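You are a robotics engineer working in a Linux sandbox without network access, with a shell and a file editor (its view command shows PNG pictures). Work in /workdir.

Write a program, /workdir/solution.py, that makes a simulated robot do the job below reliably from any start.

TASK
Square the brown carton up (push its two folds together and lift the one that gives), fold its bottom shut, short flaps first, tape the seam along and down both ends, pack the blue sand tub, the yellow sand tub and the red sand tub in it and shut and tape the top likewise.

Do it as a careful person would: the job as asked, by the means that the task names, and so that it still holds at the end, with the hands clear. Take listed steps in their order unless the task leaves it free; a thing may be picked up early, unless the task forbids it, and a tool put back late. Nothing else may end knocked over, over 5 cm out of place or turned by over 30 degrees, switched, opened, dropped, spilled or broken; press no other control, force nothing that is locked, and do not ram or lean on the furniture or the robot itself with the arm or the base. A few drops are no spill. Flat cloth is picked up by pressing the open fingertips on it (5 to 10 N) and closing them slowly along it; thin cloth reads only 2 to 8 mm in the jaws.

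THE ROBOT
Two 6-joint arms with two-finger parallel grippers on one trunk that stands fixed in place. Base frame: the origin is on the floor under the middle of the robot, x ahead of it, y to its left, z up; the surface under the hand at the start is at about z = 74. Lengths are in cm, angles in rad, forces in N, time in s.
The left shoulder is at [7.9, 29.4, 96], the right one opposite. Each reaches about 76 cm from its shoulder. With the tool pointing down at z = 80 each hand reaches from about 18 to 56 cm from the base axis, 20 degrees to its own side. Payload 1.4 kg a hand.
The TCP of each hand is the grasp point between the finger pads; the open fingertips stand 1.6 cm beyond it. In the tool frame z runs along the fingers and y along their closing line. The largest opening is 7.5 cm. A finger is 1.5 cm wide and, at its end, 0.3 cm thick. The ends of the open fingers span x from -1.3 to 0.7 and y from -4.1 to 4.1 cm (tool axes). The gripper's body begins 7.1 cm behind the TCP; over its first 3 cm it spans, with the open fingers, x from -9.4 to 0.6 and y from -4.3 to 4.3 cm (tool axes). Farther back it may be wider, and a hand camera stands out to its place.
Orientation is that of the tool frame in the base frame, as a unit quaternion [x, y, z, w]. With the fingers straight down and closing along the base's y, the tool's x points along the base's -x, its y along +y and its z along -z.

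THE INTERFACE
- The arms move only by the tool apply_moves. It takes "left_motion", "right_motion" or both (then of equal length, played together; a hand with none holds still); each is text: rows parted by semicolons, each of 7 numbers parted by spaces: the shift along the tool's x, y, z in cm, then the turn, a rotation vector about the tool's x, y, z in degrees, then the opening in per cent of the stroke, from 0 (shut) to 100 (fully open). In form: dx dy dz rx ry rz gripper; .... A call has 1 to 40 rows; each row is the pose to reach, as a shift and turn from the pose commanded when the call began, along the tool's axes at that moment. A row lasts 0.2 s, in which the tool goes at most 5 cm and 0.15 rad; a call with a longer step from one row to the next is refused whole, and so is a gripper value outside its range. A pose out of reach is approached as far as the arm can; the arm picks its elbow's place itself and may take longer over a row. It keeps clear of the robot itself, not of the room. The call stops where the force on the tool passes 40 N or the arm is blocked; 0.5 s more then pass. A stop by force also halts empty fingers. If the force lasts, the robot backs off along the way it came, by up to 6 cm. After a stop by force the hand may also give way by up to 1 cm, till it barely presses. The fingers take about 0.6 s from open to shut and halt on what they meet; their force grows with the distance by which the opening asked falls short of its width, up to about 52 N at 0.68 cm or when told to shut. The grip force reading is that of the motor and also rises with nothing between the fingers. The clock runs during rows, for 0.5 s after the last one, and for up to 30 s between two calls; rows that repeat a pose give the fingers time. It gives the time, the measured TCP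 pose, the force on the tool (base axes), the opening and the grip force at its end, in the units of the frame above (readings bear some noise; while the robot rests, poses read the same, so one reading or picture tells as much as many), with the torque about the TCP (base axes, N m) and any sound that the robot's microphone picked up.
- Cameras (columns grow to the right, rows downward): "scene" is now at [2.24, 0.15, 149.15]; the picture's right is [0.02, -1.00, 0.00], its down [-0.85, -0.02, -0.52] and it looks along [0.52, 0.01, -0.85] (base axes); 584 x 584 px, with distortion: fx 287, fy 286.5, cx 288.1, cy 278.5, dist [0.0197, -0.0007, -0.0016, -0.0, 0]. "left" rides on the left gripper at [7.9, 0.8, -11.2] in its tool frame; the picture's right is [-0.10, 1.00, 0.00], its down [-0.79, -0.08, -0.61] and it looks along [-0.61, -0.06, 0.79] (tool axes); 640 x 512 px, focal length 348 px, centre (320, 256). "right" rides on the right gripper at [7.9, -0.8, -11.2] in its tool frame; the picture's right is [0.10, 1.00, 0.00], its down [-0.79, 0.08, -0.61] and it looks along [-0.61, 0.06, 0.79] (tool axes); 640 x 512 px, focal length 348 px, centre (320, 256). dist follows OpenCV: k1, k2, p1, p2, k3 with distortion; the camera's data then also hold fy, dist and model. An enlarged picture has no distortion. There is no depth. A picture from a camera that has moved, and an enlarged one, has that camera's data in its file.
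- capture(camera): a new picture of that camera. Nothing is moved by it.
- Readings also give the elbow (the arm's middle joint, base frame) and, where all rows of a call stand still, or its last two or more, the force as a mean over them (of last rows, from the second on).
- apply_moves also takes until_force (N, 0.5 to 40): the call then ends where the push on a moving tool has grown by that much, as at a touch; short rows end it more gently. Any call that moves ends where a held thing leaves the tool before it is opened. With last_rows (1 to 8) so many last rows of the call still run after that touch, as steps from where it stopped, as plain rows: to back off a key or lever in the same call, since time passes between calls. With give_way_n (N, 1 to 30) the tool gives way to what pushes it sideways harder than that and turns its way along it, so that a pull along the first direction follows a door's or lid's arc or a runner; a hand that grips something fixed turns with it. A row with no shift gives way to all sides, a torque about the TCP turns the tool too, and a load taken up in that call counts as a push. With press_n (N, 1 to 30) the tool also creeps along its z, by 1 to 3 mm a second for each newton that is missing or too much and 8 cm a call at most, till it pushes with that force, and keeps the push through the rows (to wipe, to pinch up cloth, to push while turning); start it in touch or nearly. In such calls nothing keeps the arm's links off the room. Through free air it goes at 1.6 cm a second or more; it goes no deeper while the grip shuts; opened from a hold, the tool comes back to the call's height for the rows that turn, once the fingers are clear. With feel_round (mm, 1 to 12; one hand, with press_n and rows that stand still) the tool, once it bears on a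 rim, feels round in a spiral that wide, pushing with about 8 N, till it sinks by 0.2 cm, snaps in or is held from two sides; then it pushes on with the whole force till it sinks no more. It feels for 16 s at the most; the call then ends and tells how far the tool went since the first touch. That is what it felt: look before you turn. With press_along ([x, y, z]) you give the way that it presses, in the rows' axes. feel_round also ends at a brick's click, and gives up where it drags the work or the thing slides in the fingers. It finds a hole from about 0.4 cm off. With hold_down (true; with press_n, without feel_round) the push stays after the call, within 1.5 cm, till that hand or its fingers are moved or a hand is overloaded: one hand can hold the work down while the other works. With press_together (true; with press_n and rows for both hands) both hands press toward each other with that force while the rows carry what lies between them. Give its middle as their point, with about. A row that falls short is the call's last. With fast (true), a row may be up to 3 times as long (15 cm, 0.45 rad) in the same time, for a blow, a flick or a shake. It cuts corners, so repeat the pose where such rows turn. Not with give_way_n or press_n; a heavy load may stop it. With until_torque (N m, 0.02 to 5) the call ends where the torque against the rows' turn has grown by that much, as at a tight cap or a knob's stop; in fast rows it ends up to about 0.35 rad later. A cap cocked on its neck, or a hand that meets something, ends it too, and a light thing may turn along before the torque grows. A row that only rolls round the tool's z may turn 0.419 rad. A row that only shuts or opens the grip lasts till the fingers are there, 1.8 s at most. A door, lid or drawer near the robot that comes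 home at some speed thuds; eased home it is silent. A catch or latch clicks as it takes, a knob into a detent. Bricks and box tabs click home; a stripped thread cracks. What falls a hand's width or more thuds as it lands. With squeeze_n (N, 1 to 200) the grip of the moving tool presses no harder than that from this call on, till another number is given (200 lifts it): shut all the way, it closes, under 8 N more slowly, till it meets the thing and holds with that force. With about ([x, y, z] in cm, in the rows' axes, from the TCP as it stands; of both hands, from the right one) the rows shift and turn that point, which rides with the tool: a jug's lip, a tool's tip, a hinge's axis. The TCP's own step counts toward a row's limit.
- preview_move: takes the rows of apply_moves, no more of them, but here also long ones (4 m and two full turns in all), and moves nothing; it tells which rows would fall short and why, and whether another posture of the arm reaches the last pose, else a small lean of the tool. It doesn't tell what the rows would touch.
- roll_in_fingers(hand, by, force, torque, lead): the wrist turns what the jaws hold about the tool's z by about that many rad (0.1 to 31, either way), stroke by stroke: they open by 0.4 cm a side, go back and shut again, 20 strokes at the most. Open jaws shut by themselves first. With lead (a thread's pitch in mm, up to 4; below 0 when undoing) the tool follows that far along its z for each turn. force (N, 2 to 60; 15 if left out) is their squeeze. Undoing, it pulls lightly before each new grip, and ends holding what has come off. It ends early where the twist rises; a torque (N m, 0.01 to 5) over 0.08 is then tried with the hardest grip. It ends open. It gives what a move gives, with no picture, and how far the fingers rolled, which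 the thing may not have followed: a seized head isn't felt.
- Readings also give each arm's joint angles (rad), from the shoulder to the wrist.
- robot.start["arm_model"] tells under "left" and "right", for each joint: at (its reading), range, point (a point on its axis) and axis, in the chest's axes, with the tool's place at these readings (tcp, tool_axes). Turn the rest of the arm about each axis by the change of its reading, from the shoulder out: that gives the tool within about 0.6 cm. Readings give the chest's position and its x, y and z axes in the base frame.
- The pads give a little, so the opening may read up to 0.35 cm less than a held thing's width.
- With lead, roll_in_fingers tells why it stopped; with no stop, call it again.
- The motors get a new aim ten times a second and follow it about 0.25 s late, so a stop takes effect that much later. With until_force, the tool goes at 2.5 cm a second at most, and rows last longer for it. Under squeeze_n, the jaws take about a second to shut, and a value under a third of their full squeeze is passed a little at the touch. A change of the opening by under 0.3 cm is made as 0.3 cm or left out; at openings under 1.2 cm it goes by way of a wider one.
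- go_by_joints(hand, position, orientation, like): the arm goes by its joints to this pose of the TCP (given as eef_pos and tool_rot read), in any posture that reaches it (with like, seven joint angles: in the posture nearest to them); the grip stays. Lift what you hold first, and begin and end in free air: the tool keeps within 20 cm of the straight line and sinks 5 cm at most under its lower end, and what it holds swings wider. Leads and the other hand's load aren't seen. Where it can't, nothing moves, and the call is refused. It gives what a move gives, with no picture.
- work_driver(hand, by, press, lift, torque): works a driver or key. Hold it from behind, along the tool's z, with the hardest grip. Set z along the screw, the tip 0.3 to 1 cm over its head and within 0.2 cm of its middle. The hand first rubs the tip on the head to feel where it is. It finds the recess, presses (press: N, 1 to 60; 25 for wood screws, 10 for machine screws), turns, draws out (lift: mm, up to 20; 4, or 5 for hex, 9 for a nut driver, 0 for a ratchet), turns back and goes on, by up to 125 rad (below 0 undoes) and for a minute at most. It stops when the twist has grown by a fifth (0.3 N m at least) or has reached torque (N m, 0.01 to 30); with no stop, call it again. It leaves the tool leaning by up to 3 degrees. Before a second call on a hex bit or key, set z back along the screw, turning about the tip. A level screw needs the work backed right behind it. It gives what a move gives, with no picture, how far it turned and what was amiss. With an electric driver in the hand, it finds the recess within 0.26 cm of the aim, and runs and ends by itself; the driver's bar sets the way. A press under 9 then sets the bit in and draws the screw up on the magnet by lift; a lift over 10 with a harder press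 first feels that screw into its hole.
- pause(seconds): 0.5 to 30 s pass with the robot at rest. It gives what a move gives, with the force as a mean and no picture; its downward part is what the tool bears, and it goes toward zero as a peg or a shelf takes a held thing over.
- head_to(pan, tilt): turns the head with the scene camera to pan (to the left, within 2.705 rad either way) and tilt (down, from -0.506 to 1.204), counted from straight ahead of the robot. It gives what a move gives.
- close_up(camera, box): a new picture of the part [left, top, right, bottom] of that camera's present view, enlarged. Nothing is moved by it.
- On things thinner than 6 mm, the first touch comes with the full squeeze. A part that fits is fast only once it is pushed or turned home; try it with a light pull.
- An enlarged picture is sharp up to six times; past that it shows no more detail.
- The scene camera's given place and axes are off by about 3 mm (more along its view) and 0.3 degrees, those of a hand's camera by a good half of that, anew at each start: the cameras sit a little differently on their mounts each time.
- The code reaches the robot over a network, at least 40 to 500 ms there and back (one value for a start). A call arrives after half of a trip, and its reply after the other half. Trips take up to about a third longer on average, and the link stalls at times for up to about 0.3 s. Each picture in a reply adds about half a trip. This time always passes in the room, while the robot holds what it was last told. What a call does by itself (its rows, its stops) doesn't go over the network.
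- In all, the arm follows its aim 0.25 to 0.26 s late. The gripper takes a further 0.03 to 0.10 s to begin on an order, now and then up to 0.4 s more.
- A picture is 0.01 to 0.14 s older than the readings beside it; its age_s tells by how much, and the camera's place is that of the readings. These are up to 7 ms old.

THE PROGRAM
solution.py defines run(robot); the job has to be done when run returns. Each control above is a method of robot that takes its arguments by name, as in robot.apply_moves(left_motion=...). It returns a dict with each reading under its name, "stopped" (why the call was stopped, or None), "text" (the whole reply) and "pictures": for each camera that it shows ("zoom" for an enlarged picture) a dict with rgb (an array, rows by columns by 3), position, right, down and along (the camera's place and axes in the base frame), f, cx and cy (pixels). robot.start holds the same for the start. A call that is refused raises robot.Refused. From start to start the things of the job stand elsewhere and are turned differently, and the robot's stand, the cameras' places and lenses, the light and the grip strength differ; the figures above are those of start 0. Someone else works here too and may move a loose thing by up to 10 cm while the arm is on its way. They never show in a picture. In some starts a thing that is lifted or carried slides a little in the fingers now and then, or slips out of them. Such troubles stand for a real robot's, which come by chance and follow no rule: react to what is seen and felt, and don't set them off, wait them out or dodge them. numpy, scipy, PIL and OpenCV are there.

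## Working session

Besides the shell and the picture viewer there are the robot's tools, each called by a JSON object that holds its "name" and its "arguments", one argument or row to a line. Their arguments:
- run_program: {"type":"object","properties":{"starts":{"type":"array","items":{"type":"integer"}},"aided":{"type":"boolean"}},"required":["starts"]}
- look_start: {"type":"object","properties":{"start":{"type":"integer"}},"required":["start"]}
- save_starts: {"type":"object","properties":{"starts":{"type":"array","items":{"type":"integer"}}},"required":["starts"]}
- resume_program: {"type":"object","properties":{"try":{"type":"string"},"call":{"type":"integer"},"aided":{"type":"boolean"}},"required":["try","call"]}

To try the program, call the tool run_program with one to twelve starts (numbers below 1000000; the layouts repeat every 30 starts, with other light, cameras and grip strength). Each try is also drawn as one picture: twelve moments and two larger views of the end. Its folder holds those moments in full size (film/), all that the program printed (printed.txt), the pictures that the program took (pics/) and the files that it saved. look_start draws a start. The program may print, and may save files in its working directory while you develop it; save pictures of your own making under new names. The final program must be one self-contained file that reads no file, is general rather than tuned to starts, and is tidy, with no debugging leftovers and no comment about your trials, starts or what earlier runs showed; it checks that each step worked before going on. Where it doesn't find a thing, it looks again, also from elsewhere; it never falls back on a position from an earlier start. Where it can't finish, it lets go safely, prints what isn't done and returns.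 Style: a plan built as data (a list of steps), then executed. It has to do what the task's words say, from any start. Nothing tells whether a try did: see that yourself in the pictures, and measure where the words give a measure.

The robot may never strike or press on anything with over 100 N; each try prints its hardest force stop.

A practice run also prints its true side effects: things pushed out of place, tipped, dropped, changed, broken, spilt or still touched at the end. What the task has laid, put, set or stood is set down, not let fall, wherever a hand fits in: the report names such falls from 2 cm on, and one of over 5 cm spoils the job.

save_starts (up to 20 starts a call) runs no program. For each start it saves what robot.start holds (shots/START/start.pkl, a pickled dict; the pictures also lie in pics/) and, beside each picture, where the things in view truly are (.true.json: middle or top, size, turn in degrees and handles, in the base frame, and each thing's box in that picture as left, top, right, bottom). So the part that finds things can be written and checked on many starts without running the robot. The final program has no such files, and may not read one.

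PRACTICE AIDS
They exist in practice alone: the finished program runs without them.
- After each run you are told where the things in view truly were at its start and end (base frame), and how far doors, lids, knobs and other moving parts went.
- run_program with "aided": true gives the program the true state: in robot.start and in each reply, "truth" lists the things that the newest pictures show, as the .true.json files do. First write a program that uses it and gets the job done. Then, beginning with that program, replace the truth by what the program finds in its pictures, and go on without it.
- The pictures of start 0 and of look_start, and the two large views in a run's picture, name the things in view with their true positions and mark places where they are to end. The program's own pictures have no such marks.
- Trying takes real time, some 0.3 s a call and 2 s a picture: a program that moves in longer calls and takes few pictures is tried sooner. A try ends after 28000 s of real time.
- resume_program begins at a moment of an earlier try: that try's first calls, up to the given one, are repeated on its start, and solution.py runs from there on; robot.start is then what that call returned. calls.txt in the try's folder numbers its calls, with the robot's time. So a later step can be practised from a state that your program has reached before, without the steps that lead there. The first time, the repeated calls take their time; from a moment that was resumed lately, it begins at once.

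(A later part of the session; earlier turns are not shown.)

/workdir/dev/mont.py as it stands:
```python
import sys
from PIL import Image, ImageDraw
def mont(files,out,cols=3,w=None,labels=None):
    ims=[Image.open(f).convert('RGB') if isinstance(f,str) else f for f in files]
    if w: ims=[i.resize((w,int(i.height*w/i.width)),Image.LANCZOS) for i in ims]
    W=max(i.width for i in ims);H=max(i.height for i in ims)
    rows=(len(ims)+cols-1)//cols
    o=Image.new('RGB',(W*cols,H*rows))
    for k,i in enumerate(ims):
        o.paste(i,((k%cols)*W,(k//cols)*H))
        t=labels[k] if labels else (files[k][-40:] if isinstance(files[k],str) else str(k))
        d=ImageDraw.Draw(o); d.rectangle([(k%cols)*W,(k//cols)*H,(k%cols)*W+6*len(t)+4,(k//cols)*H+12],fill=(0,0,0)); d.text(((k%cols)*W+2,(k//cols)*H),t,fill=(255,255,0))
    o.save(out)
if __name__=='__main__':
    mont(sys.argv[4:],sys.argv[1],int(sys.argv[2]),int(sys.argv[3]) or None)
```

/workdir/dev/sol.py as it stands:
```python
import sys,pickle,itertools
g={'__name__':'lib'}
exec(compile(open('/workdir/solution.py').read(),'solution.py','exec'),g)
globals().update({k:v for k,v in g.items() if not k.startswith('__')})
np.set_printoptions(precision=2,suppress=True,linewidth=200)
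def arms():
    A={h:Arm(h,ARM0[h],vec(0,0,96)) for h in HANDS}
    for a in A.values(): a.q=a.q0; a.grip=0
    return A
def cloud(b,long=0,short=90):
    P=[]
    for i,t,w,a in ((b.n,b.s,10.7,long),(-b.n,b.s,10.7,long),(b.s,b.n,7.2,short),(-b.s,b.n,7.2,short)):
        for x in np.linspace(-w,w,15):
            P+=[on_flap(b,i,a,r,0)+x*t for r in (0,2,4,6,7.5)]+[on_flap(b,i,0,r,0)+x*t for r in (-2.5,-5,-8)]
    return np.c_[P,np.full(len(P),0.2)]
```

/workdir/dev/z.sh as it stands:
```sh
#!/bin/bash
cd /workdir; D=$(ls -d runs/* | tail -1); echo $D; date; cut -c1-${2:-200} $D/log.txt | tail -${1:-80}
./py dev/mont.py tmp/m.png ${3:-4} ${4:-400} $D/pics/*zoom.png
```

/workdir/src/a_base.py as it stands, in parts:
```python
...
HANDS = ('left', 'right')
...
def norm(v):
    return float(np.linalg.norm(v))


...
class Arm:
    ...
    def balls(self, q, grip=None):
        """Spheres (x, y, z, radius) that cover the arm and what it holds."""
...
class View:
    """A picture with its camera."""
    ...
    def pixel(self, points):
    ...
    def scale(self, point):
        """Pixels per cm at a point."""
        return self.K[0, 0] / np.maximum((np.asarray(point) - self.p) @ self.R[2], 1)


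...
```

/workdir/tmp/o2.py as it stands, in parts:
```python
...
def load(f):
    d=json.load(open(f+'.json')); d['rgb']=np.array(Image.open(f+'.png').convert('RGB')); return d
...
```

```bash
cd /workdir && dev/z.sh 130 170
```

```text
runs/042_start28
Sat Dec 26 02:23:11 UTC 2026
== spots
SPOTS (52.0 -17.7 74.0) (46.0 -20.5 74.0) (48.0 -20.5 74.0)
MARK spots 342.1
== ready
t347 r (46.5 -55.7 82.9) e(0.0 0.0 0.2) w5.3 
t348 r (49.4 -55.4 76.6) e(-0.1 -0.0 0.2) w5.3 
t350 r (49.4 -55.4 76.6) e(-0.1 -0.2 0.2) w2.2 
t352 r (49.4 -55.4 80.6) e(0.3 -0.1 -0.1) w2.2 
t355 r (48.0 -53.9 80.6) e(0.2 0.2 0.4) w2.2 
t356 r (48.0 -53.9 76.9) e(0.3 -0.2 0.6) w2.2 
t357 r (48.0 -53.9 76.6) e(-0.1 -0.4 0.2) w2.2 
t359 r (48.0 -53.9 76.6) e(-0.0 -0.3 0.1) w5.3 
t360 r (46.1 -56.2 82.9) e(0.0 0.1 -0.3) w5.3 
t365 r (20.0 -50.0 97.0) e(0.1 -0.1 -0.1) w5.3 
MARK ready 365.1
== gun
CARTON (48.6 -20.5 86.6) yaw 129 w (-0.0 0.0 -1.0) a 89 cost 0.01 6
   ANG fbf=53 ftf=1 lbf=88 rbf=91 rw=89 [42.5, -25.2, 86.6] -51.0 90
t371 r (46.3 -54.7 83.4) e(-0.0 -0.1 0.0) w5.3 
t373 r (47.4 -53.3 76.6) e(0.2 -0.1 0.4) w5.3 
t374 r (47.4 -53.3 76.6) e(0.2 -0.2 0.4) w2.2 
t376 r (47.4 -53.3 80.6) e(0.1 0.0 -0.1) w2.2 
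MARK gun 376.1
== hold
t383 l (45.8 -17.0 100.7) e(-0.1 -0.1 0.1) w5.7 
t388 l (45.8 -17.0 92.3) e(-0.7 -0.0 -0.2) F(0.0 0.0 -13.0) w3.0 
   ANG Bbf=90 Btf=1 Bw=91 fbf=90 ftf=1 lbf=90 ltf=-0 lw=89 rbf=91 rtf=-0 rw=89 [42.6, -25.2, 86.6] -51.0 90
CARTON (48.7 -20.5 86.6) yaw 129 w (0.0 -0.0 -1.0) a 89 cost 0.03 11
   ANG Bbf=90 Btf=1 Bw=91 fbf=90 ftf=1 lbf=90 ltf=-0 lw=89 rbf=91 rw=89 [42.6, -25.2, 86.6] -51.0 90
MARK hold 387.5
== start
t396 r (58.9 -33.3 86.5) e(0.0 0.0 -0.4) w2.2 
   GUN true-model s -0.8 n 0.3 z -0.0 93.0 91
t398 (-1.8 -6.5 0.0 2.5) -> s -0.33 z -6.66 n -0.28 
t399 (-0.3 -6.5 0.0 3.8) -> s -0.09 z -6.37 n -0.18 
t401 (-0.1 -2.0 0.0 3.8) -> s -0.04 z -2.40 n -0.24  rip
t402 (-0.1 -1.5 0.0 3.8) -> s -0.04 z -1.86 n -0.29  rip
t403 (-0.1 -1.1 0.0 3.8) -> s -0.05 z -1.49 n -0.24 
t404 (-0.1 -0.7 0.0 3.8) -> s -0.07 z -0.91 n -0.29 
t404 (-0.1 -0.3 0.0 3.8) -> s 0.40 z 0.01 n -0.01  rip
t406 (-0.1 0.1 0.0 3.8) -> s 0.90 z 0.51 n 0.08 
t407 (1.9 0.9 0.0 0.0 6.0) -> s 2.46 z 0.63 n -0.01 
t410 (8.4 0.6 0.0 0.5 6.0) -> s 8.00 z 0.62 n 0.16  rip
   ANG Bbf=90 Btf=1 Bw=91 fbf=90 ftf=1 lbf=90 ltf=-0 lw=89 rbf=91 rtf=-0 rw=89 [42.6, -25.1, 86.6] -51.0 90
MARK start 409.5
== anchor
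t412 l (44.6 -15.4 95.3) e(0.2 0.0 -0.2) w0.0 
t415 l (50.3 -12.8 95.2) e(-0.1 0.2 -0.3) w0.0 
t417 l (50.3 -12.8 91.7) e(0.3 -0.5 1.2) w0.0 
t419 l (50.6 -13.3 92.9) e(-0.2 0.2 -0.6) F(0.0 0.0 -12.0) w0.0 
   ANG Bbf=90 Btf=1 Bw=91 fbf=90 ftf=1 lbf=90 ltf=-0 lw=89 rbf=91 rtf=-0 rw=89 [42.6, -25.2, 86.6] -51.0 90
MARK anchor 419.0
== end
t421 (12.3 0.6 -19.0 0.3 6.0) -> s 12.51 z 0.36 n -0.20  rip
t423 (16.6 0.4 -38.0 0.3 6.0) -> s 16.42 z 0.12 n -0.25  rip
t424 (20.8 0.1 -57.0 0.3 6.0) -> s 20.69 z -0.08 n 0.03  rip
   ANG Bbf=90 Btf=1 Bw=91 fbf=90 ftf=1 lbf=90 ltf=-0 lw=89 rbf=91 rtf=-0 rw=89 [42.6, -25.2, 86.6] -51.0 90
   GUN true-model s 0.2 n 0.4 z 0.7 -50.0 90
MARK anchor_edge 424.4
t426 (21.3 -0.1 -57.0 0.0 4.5) -> s 20.92 z -0.03 n -0.07  rip
t427 (21.8 -0.1 -57.0 0.0 4.5) -> s 21.29 z -0.01 n -0.18 
t428 (22.3 -0.1 -57.0 0.0 4.5) -> s 21.74 z -0.01 n -0.22 
t429 (22.8 -0.1 -57.0 0.0 4.5) -> s 21.89 z -0.02 n -0.49 
t430 (23.3 -0.1 -57.0 0.0 4.5) -> s 21.97 z 0.01 n -0.87 
t431 r (40.9 -10.7 91.9) e(0.1 -2.1 0.1) F(0.0 0.0 -4.5) w2.2  the left forearm leant on something, up to 4 N
t431 (23.8 -0.1 -57.0 0.0 4.5) -> s 22.10 z -0.01 n -1.30 
t432 r (40.6 -10.4 91.9) e(-0.2 -2.9 0.1) F(0.0 0.0 -4.5) w2.2  the left forearm leant on something, up to 5 N
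t432 (24.3 -0.1 -57.0 0.0 4.5) -> s 22.23 z 0.01 n -1.97 
t433 r (40.3 -10.0 91.9) e(-0.3 -3.4 0.1) F(0.0 0.0 -4.5) w2.2  the left forearm leant on something, up to 6 N
t433 (24.8 -0.1 -57.0 0.0 4.5) -> s 22.38 z -0.01 n -2.33 
t434 r (40.0 -9.6 91.9) e(-0.4 -3.9 0.1) F(0.0 0.0 -4.5) w2.2  the left forearm leant on something, up to 7 N
t434 (25.3 -0.1 -57.0 0.0 4.5) -> s 22.46 z 0.03 n -2.74 
t435 r (39.7 -9.2 91.9) e(-0.4 -4.5 0.1) F(0.0 0.0 -4.5) w2.2  the left forearm leant on something, up to 8 N
t435 (25.8 -0.1 -57.0 0.0 4.5) -> s 22.59 z 0.03 n -3.12 
t436 r (39.4 -8.8 91.9) e(-0.4 -4.9 0.1) F(0.0 0.0 -4.5) w2.2  the left forearm leant on something, up to 9 N
t436 (26.3 -0.1 -57.0 0.0 4.5) -> s 22.75 z 0.02 n -3.41 
t437 r (39.0 -8.4 91.9) e(-0.4 -5.4 0.1) F(0.0 0.0 -4.5) w2.2  the left forearm leant on something, up to 10 N
t437 (26.8 -0.1 -57.0 0.0 4.5) -> s 22.85 z 0.07 n -3.74 
t438 r (38.7 -8.0 91.9) e(-0.5 -5.8 0.1) F(0.0 0.0 -4.5) w2.2  the left forearm leant on something, up to 10 N
t438 (27.3 -0.1 -57.0 0.0 4.5) -> s 23.05 z 0.02 n -4.03 
t440 r (41.4 -11.3 89.9) e(0.4 -3.1 2.2) F(1.6 -2.0 0.0) w2.2  the left forearm leant on something, up to 10 N
t440 (23.1 -2.1 -57.0 -2.5 0.0) -> s 20.42 z 0.08 n -1.64 
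t441 (20.4 -2.1 -57.0 -3.8 0.0) -> s 17.22 z 0.07 n -2.15  snap
t444 (17.2 -7.8 -57.0 -3.8) -> s 12.50 z -0.34 n -0.85  rip
   ANG Bbf=90 Btf=1 Bw=91 fbf=90 ftf=0 lbf=90 ltf=-0 lw=89 rbf=91 rtf=-0 rw=89 [42.7, -25.1, 86.6] -51.0 90
   GUN true-model s 0.5 n 0.4 z 1.0 -53.0 94
t445 (17.2 -7.8 -47.0 -3.8) -> s 11.35 z -0.20 n 0.12  rip
t446 (17.2 -7.8 -40.0 -3.8) -> s 11.09 z -0.07 n 0.92 
t448 (17.2 -7.8 -33.0 -3.8) -> s 10.68 z 0.09 n 2.10 
t451 (19.7 1.9 -57.0) -> s 19.27 z 2.21 n 0.06  snap, rip
t454 (-6.0 2.9) -> s -5.99 z 2.81 n 0.17  snap
t457 l (50.6 -13.3 96.9) e(0.2 0.0 0.6) w0.0 
t464 l (22.0 42.0 97.0) e(0.0 -0.1 0.0) w0.0 
MARK end 463.7
== down
t470 r (48.0 -53.9 80.6) e(0.3 -0.0 0.3) w2.2 
t472 r (48.0 -53.9 76.9) e(0.5 0.0 0.8) w2.2 
t473 r (48.0 -53.9 76.6) e(0.6 0.0 0.7) w2.2 
t474 r (48.0 -53.9 76.6) e(0.4 -0.1 0.5) w5.3 
t476 r (46.8 -55.3 83.4) e(0.1 0.1 -0.3) w5.3 
t481 r (20.0 -50.0 97.0) e(0.4 0.1 -0.0) w5.3 
MARK down 480.7
   ANG Bbf=90 Btf=1 Bw=91 fbf=90 ftf=0 lbf=90 ltf=-0 lw=89 rbf=91 rtf=-0 rw=89 [42.7, -25.1, 86.6] -51.0 90
```

View /workdir/tmp/m.png

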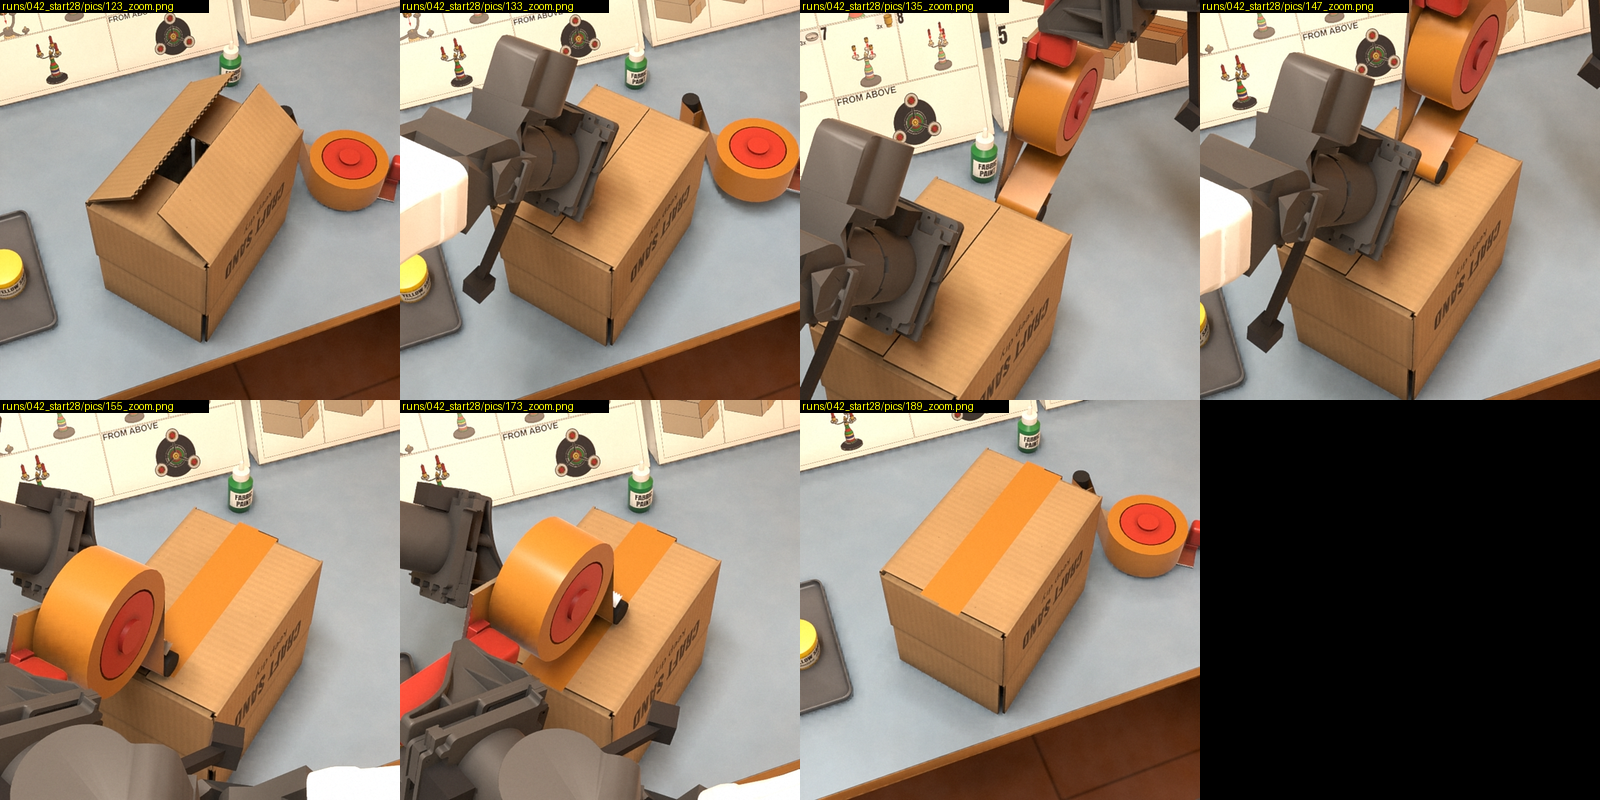

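```bash
cd /workdir && ls runs/042_start28/film runs/042_start28/pics | tr '\n' ' ' | cut -c1-700; cat > tmp/v.py <<'P'
from sol import *
import cv2,json
from PIL import Image
st=pickle.loads(pickle.load(open('runs/042_start28/state_anchor_edge.pkl','rb'))[1])
A=arms()
for h in HANDS: A[h].__dict__.update(st['arms'][h])
bl,br=[A[h].balls(A[h].q) for h in HANDS]
D=np.linalg.norm(bl[:,None,:3]-br[None,:,:3],axis=2)-bl[:,None,3]-br[None,:,3]
for k in np.argsort(D.ravel())[:6]:
    i,j=np.unravel_index(k,D.shape); print(i,j,round(D[i,j],1),bl[i],br[j])
print(A['left'].q,A['right'].q, len(bl),len(br))
P
./py tmp/v.py
```

```text
runs/042_start28/film: 00_173s.png 01_199s.png 02_230s.png 03_292s.png 04_326s.png 05_343s.png 06_365s.png 07_366s.png 08_388s.png 09_432s.png 10_457s.png 11_482s.png  runs/042_start28/pics: 109_scene.json 109_scene.png 110_scene.json 110_scene.png 122_scene.json 122_scene.png 123_zoom.json 123_zoom.png 124_scene.json 124_scene.png 132_scene.json 132_scene.png 133_zoom.json 133_zoom.png 135_zoom.json 135_zoom.png 147_zoom.json 147_zoom.png 155_zoom.json 155_zoom.png 173_zoom.json 173_zoom.png 188_scene.json 188_scene.png 189_zoom.json 189_zoom.png 
10 17 3.8 [ 49.04  -6.09 100.32   2.6 ] [ 41.16 -10.94 101.09   2.9 ]
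3 29 3.8 [ 50.42 -12.24  92.89   1.1 ] [ 42.9  -13.15  91.92   2.7 ]
0 29 3.8 [ 50.42 -12.24  92.89   1.1 ] [ 42.9  -13.15  91.92   2.7 ]
10 24 4.2 [ 49.04  -6.09 100.32   2.6 ] [39.97 -9.45 99.8   2.9 ]
10 18 4.2 [ 49.04  -6.09 100.32   2.6 ] [ 41.43 -11.28 103.34   2.9 ]
8 18 4.6 [ 50.7   -7.36 102.17   2.6 ] [ 41.43 -11.28 103.34   2.9 ]
[ 0.59  0.97  0.81  0.56  0.84 -0.07] [ 1.16 -0.2   2.36 -0.44  2.26 -0.83] 34 48
```

```bash
cd /workdir && cat >> tmp/v.py <<'P'
im=Image.open('runs/042_start28/film/09_432s.png').convert('RGB'); print(im.size)
j=json.load(open('runs/042_start28/pics/132_scene.json')); print({k:v for k,v in j.items()})
j=j.get('camera',j)
im=np.array(im.resize((1168,1168),Image.LANCZOS))
v=View(dict(j,rgb=im,f=j.get('f',j.get('fx'))))
for b,c in ((bl,(0,255,0)),(br,(255,0,255))):
    for x in b:
        cv2.circle(im,tuple(int(t) for t in 2*v.pixel(x[:3])),int(2*x[3]*v.scale(x[:3])),c,1)
Image.fromarray(im[150:950,100:1000]).save('tmp/m.png')
P
./py tmp/v.py | tail -2 | cut -c1-400
```

```text
(640, 400)
{'position': [2.21, -2.5, 149.64], 'right': [-0.3444, -0.9388, 0.0], 'down': [-0.7631, 0.2799, -0.5825], 'along': [0.5469, -0.2006, -0.8128], 'f': 308.1, 'cx': 288.1, 'cy': 278.5, 'fy': 307.5, 'dist': [0.0197, -0.0007, -0.0016, -0.0, 0], 'model': 'radial', 'age_s': 0.04}
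```

View /workdir/tmp/m.png

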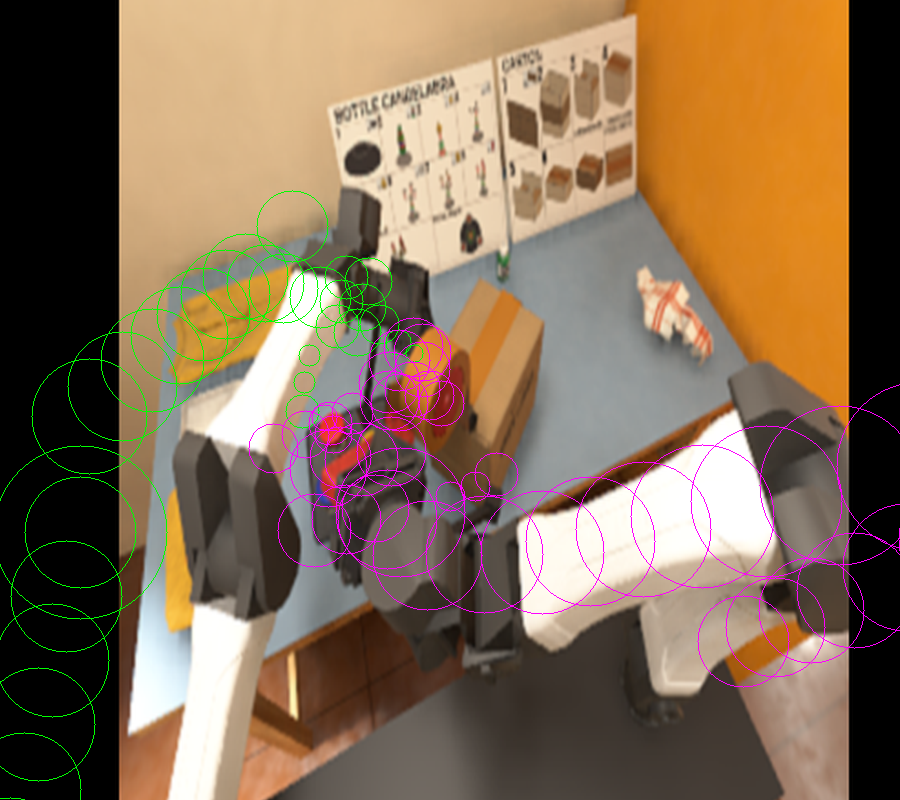

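```bash
cd /workdir && ls -la . src dev tmp | head -120
```

```text
.:
total 116
drwxr-xr-x 10 agent agent  4096 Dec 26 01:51 .
drwxr-xr-x 22 root  root   4096 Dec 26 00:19 ..
drwxr-xr-x  2 agent agent  4096 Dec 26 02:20 __pycache__
drwxr-xr-x  2 agent agent  4096 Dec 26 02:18 dev
drwxr-xr-x  2 agent agent  4096 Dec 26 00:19 pics
-rwxr-xr-x  1 agent agent    78 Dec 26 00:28 py
drwxr-xr-x 55 agent agent  4096 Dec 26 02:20 runs
drwxr-xr-x 32 agent agent  4096 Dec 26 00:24 shots
-rw-r--r--  1 agent agent 62387 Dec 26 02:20 solution.py
drwxr-xr-x  2 agent agent  4096 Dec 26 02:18 src
drwxr-xr-x  3 agent agent  4096 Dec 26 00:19 start0
drwxr-xr-x  2 agent agent  4096 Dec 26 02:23 tmp

dev:
total 84
drwxr-xr-x  2 agent agent  4096 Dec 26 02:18 .
drwxr-xr-x 10 agent agent  4096 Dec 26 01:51 ..
-rw-r--r--  1 agent agent  2099 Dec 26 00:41 align.py
-rw-r--r--  1 agent agent   196 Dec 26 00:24 base.py
-rw-r--r--  1 agent agent   122 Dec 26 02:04 corners.awk
-rwxr-xr-x  1 agent agent   281 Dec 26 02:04 corners.sh
-rw-r--r--  1 agent agent  4097 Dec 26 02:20 dry.py
-rw-r--r--  1 agent agent  1658 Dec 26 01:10 fake.py
-rw-r--r--  1 agent agent  1675 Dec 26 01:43 geo.py
-rwxr-xr-x  1 agent agent   218 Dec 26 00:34 last.sh
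-rw-r--r--  1 agent agent  4632 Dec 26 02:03 layouts.pkl
-rw-r--r--  1 agent agent 12287 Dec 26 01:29 lib.py
-rwxr-xr-x  1 agent agent   763 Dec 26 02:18 mk.sh
-rw-r--r--  1 agent agent   844 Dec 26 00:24 mont.py
-rw-r--r--  1 agent agent  1134 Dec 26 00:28 off.py
-rw-r--r--  1 agent agent   708 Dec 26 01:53 sol.py
-rwxr-xr-x  1 agent agent   178 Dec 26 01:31 z.sh

src:
total 72
drwxr-xr-x  2 agent agent  4096 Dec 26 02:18 .
drwxr-xr-x 10 agent agent  4096 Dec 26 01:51 ..
-rw-r--r--  1 agent agent 17328 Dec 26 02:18 a_base.py
-rw-r--r--  1 agent agent  1628 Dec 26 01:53 b_things.py
-rw-r--r--  1 agent agent 10259 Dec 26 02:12 d_carton.py
-rw-r--r--  1 agent agent  4571 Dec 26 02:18 dev.py
-rw-r--r--  1 agent agent  6328 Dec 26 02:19 e_tape.py
-rw-r--r--  1 agent agent  4589 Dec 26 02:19 t_truth.py
-rw-r--r--  1 agent agent   633 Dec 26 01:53 z_dev.py

tmp:
total 2892
drwxr-xr-x  2 agent agent    4096 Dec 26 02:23 .
drwxr-xr-x 10 agent agent    4096 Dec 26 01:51 ..
-rw-r--r--  1 agent agent    2076 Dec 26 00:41 a.py
-rw-r--r--  1 agent agent     719 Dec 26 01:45 a2.py
-rw-r--r--  1 agent agent    1679 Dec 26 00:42 b.py
-rw-r--r--  1 agent agent     784 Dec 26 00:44 b2.py
-rw-r--r--  1 agent agent    7107 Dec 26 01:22 c.py
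-rw-r--r--  1 agent agent  142943 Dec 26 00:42 calres.pkl
-rw-r--r--  1 agent agent     363 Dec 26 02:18 e.py
-rw-r--r--  1 agent agent     256 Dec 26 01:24 f.py
-rw-r--r--  1 agent agent    1079 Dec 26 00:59 g.py
-rw-r--r--  1 agent agent    1364 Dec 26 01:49 k.py
-rw-r--r--  1 agent agent     618 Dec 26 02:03 lay.py
-rw-r--r--  1 agent agent  463074 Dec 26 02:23 m.png
-rw-r--r--  1 agent agent 2261008 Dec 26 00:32 m2.png
-rw-r--r--  1 agent agent     935 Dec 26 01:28 o.py
-rw-r--r--  1 agent agent     915 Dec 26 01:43 o2.py
-rw-r--r--  1 agent agent     548 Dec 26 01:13 r.py
-rw-r--r--  1 agent agent    1720 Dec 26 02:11 s.py
-rw-r--r--  1 agent agent     723 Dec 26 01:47 s2.py
-rw-r--r--  1 agent agent    1055 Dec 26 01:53 s3.py
-rw-r--r--  1 agent agent    1380 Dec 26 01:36 t.py
-rw-r--r--  1 agent agent     989 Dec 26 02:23 v.py
```

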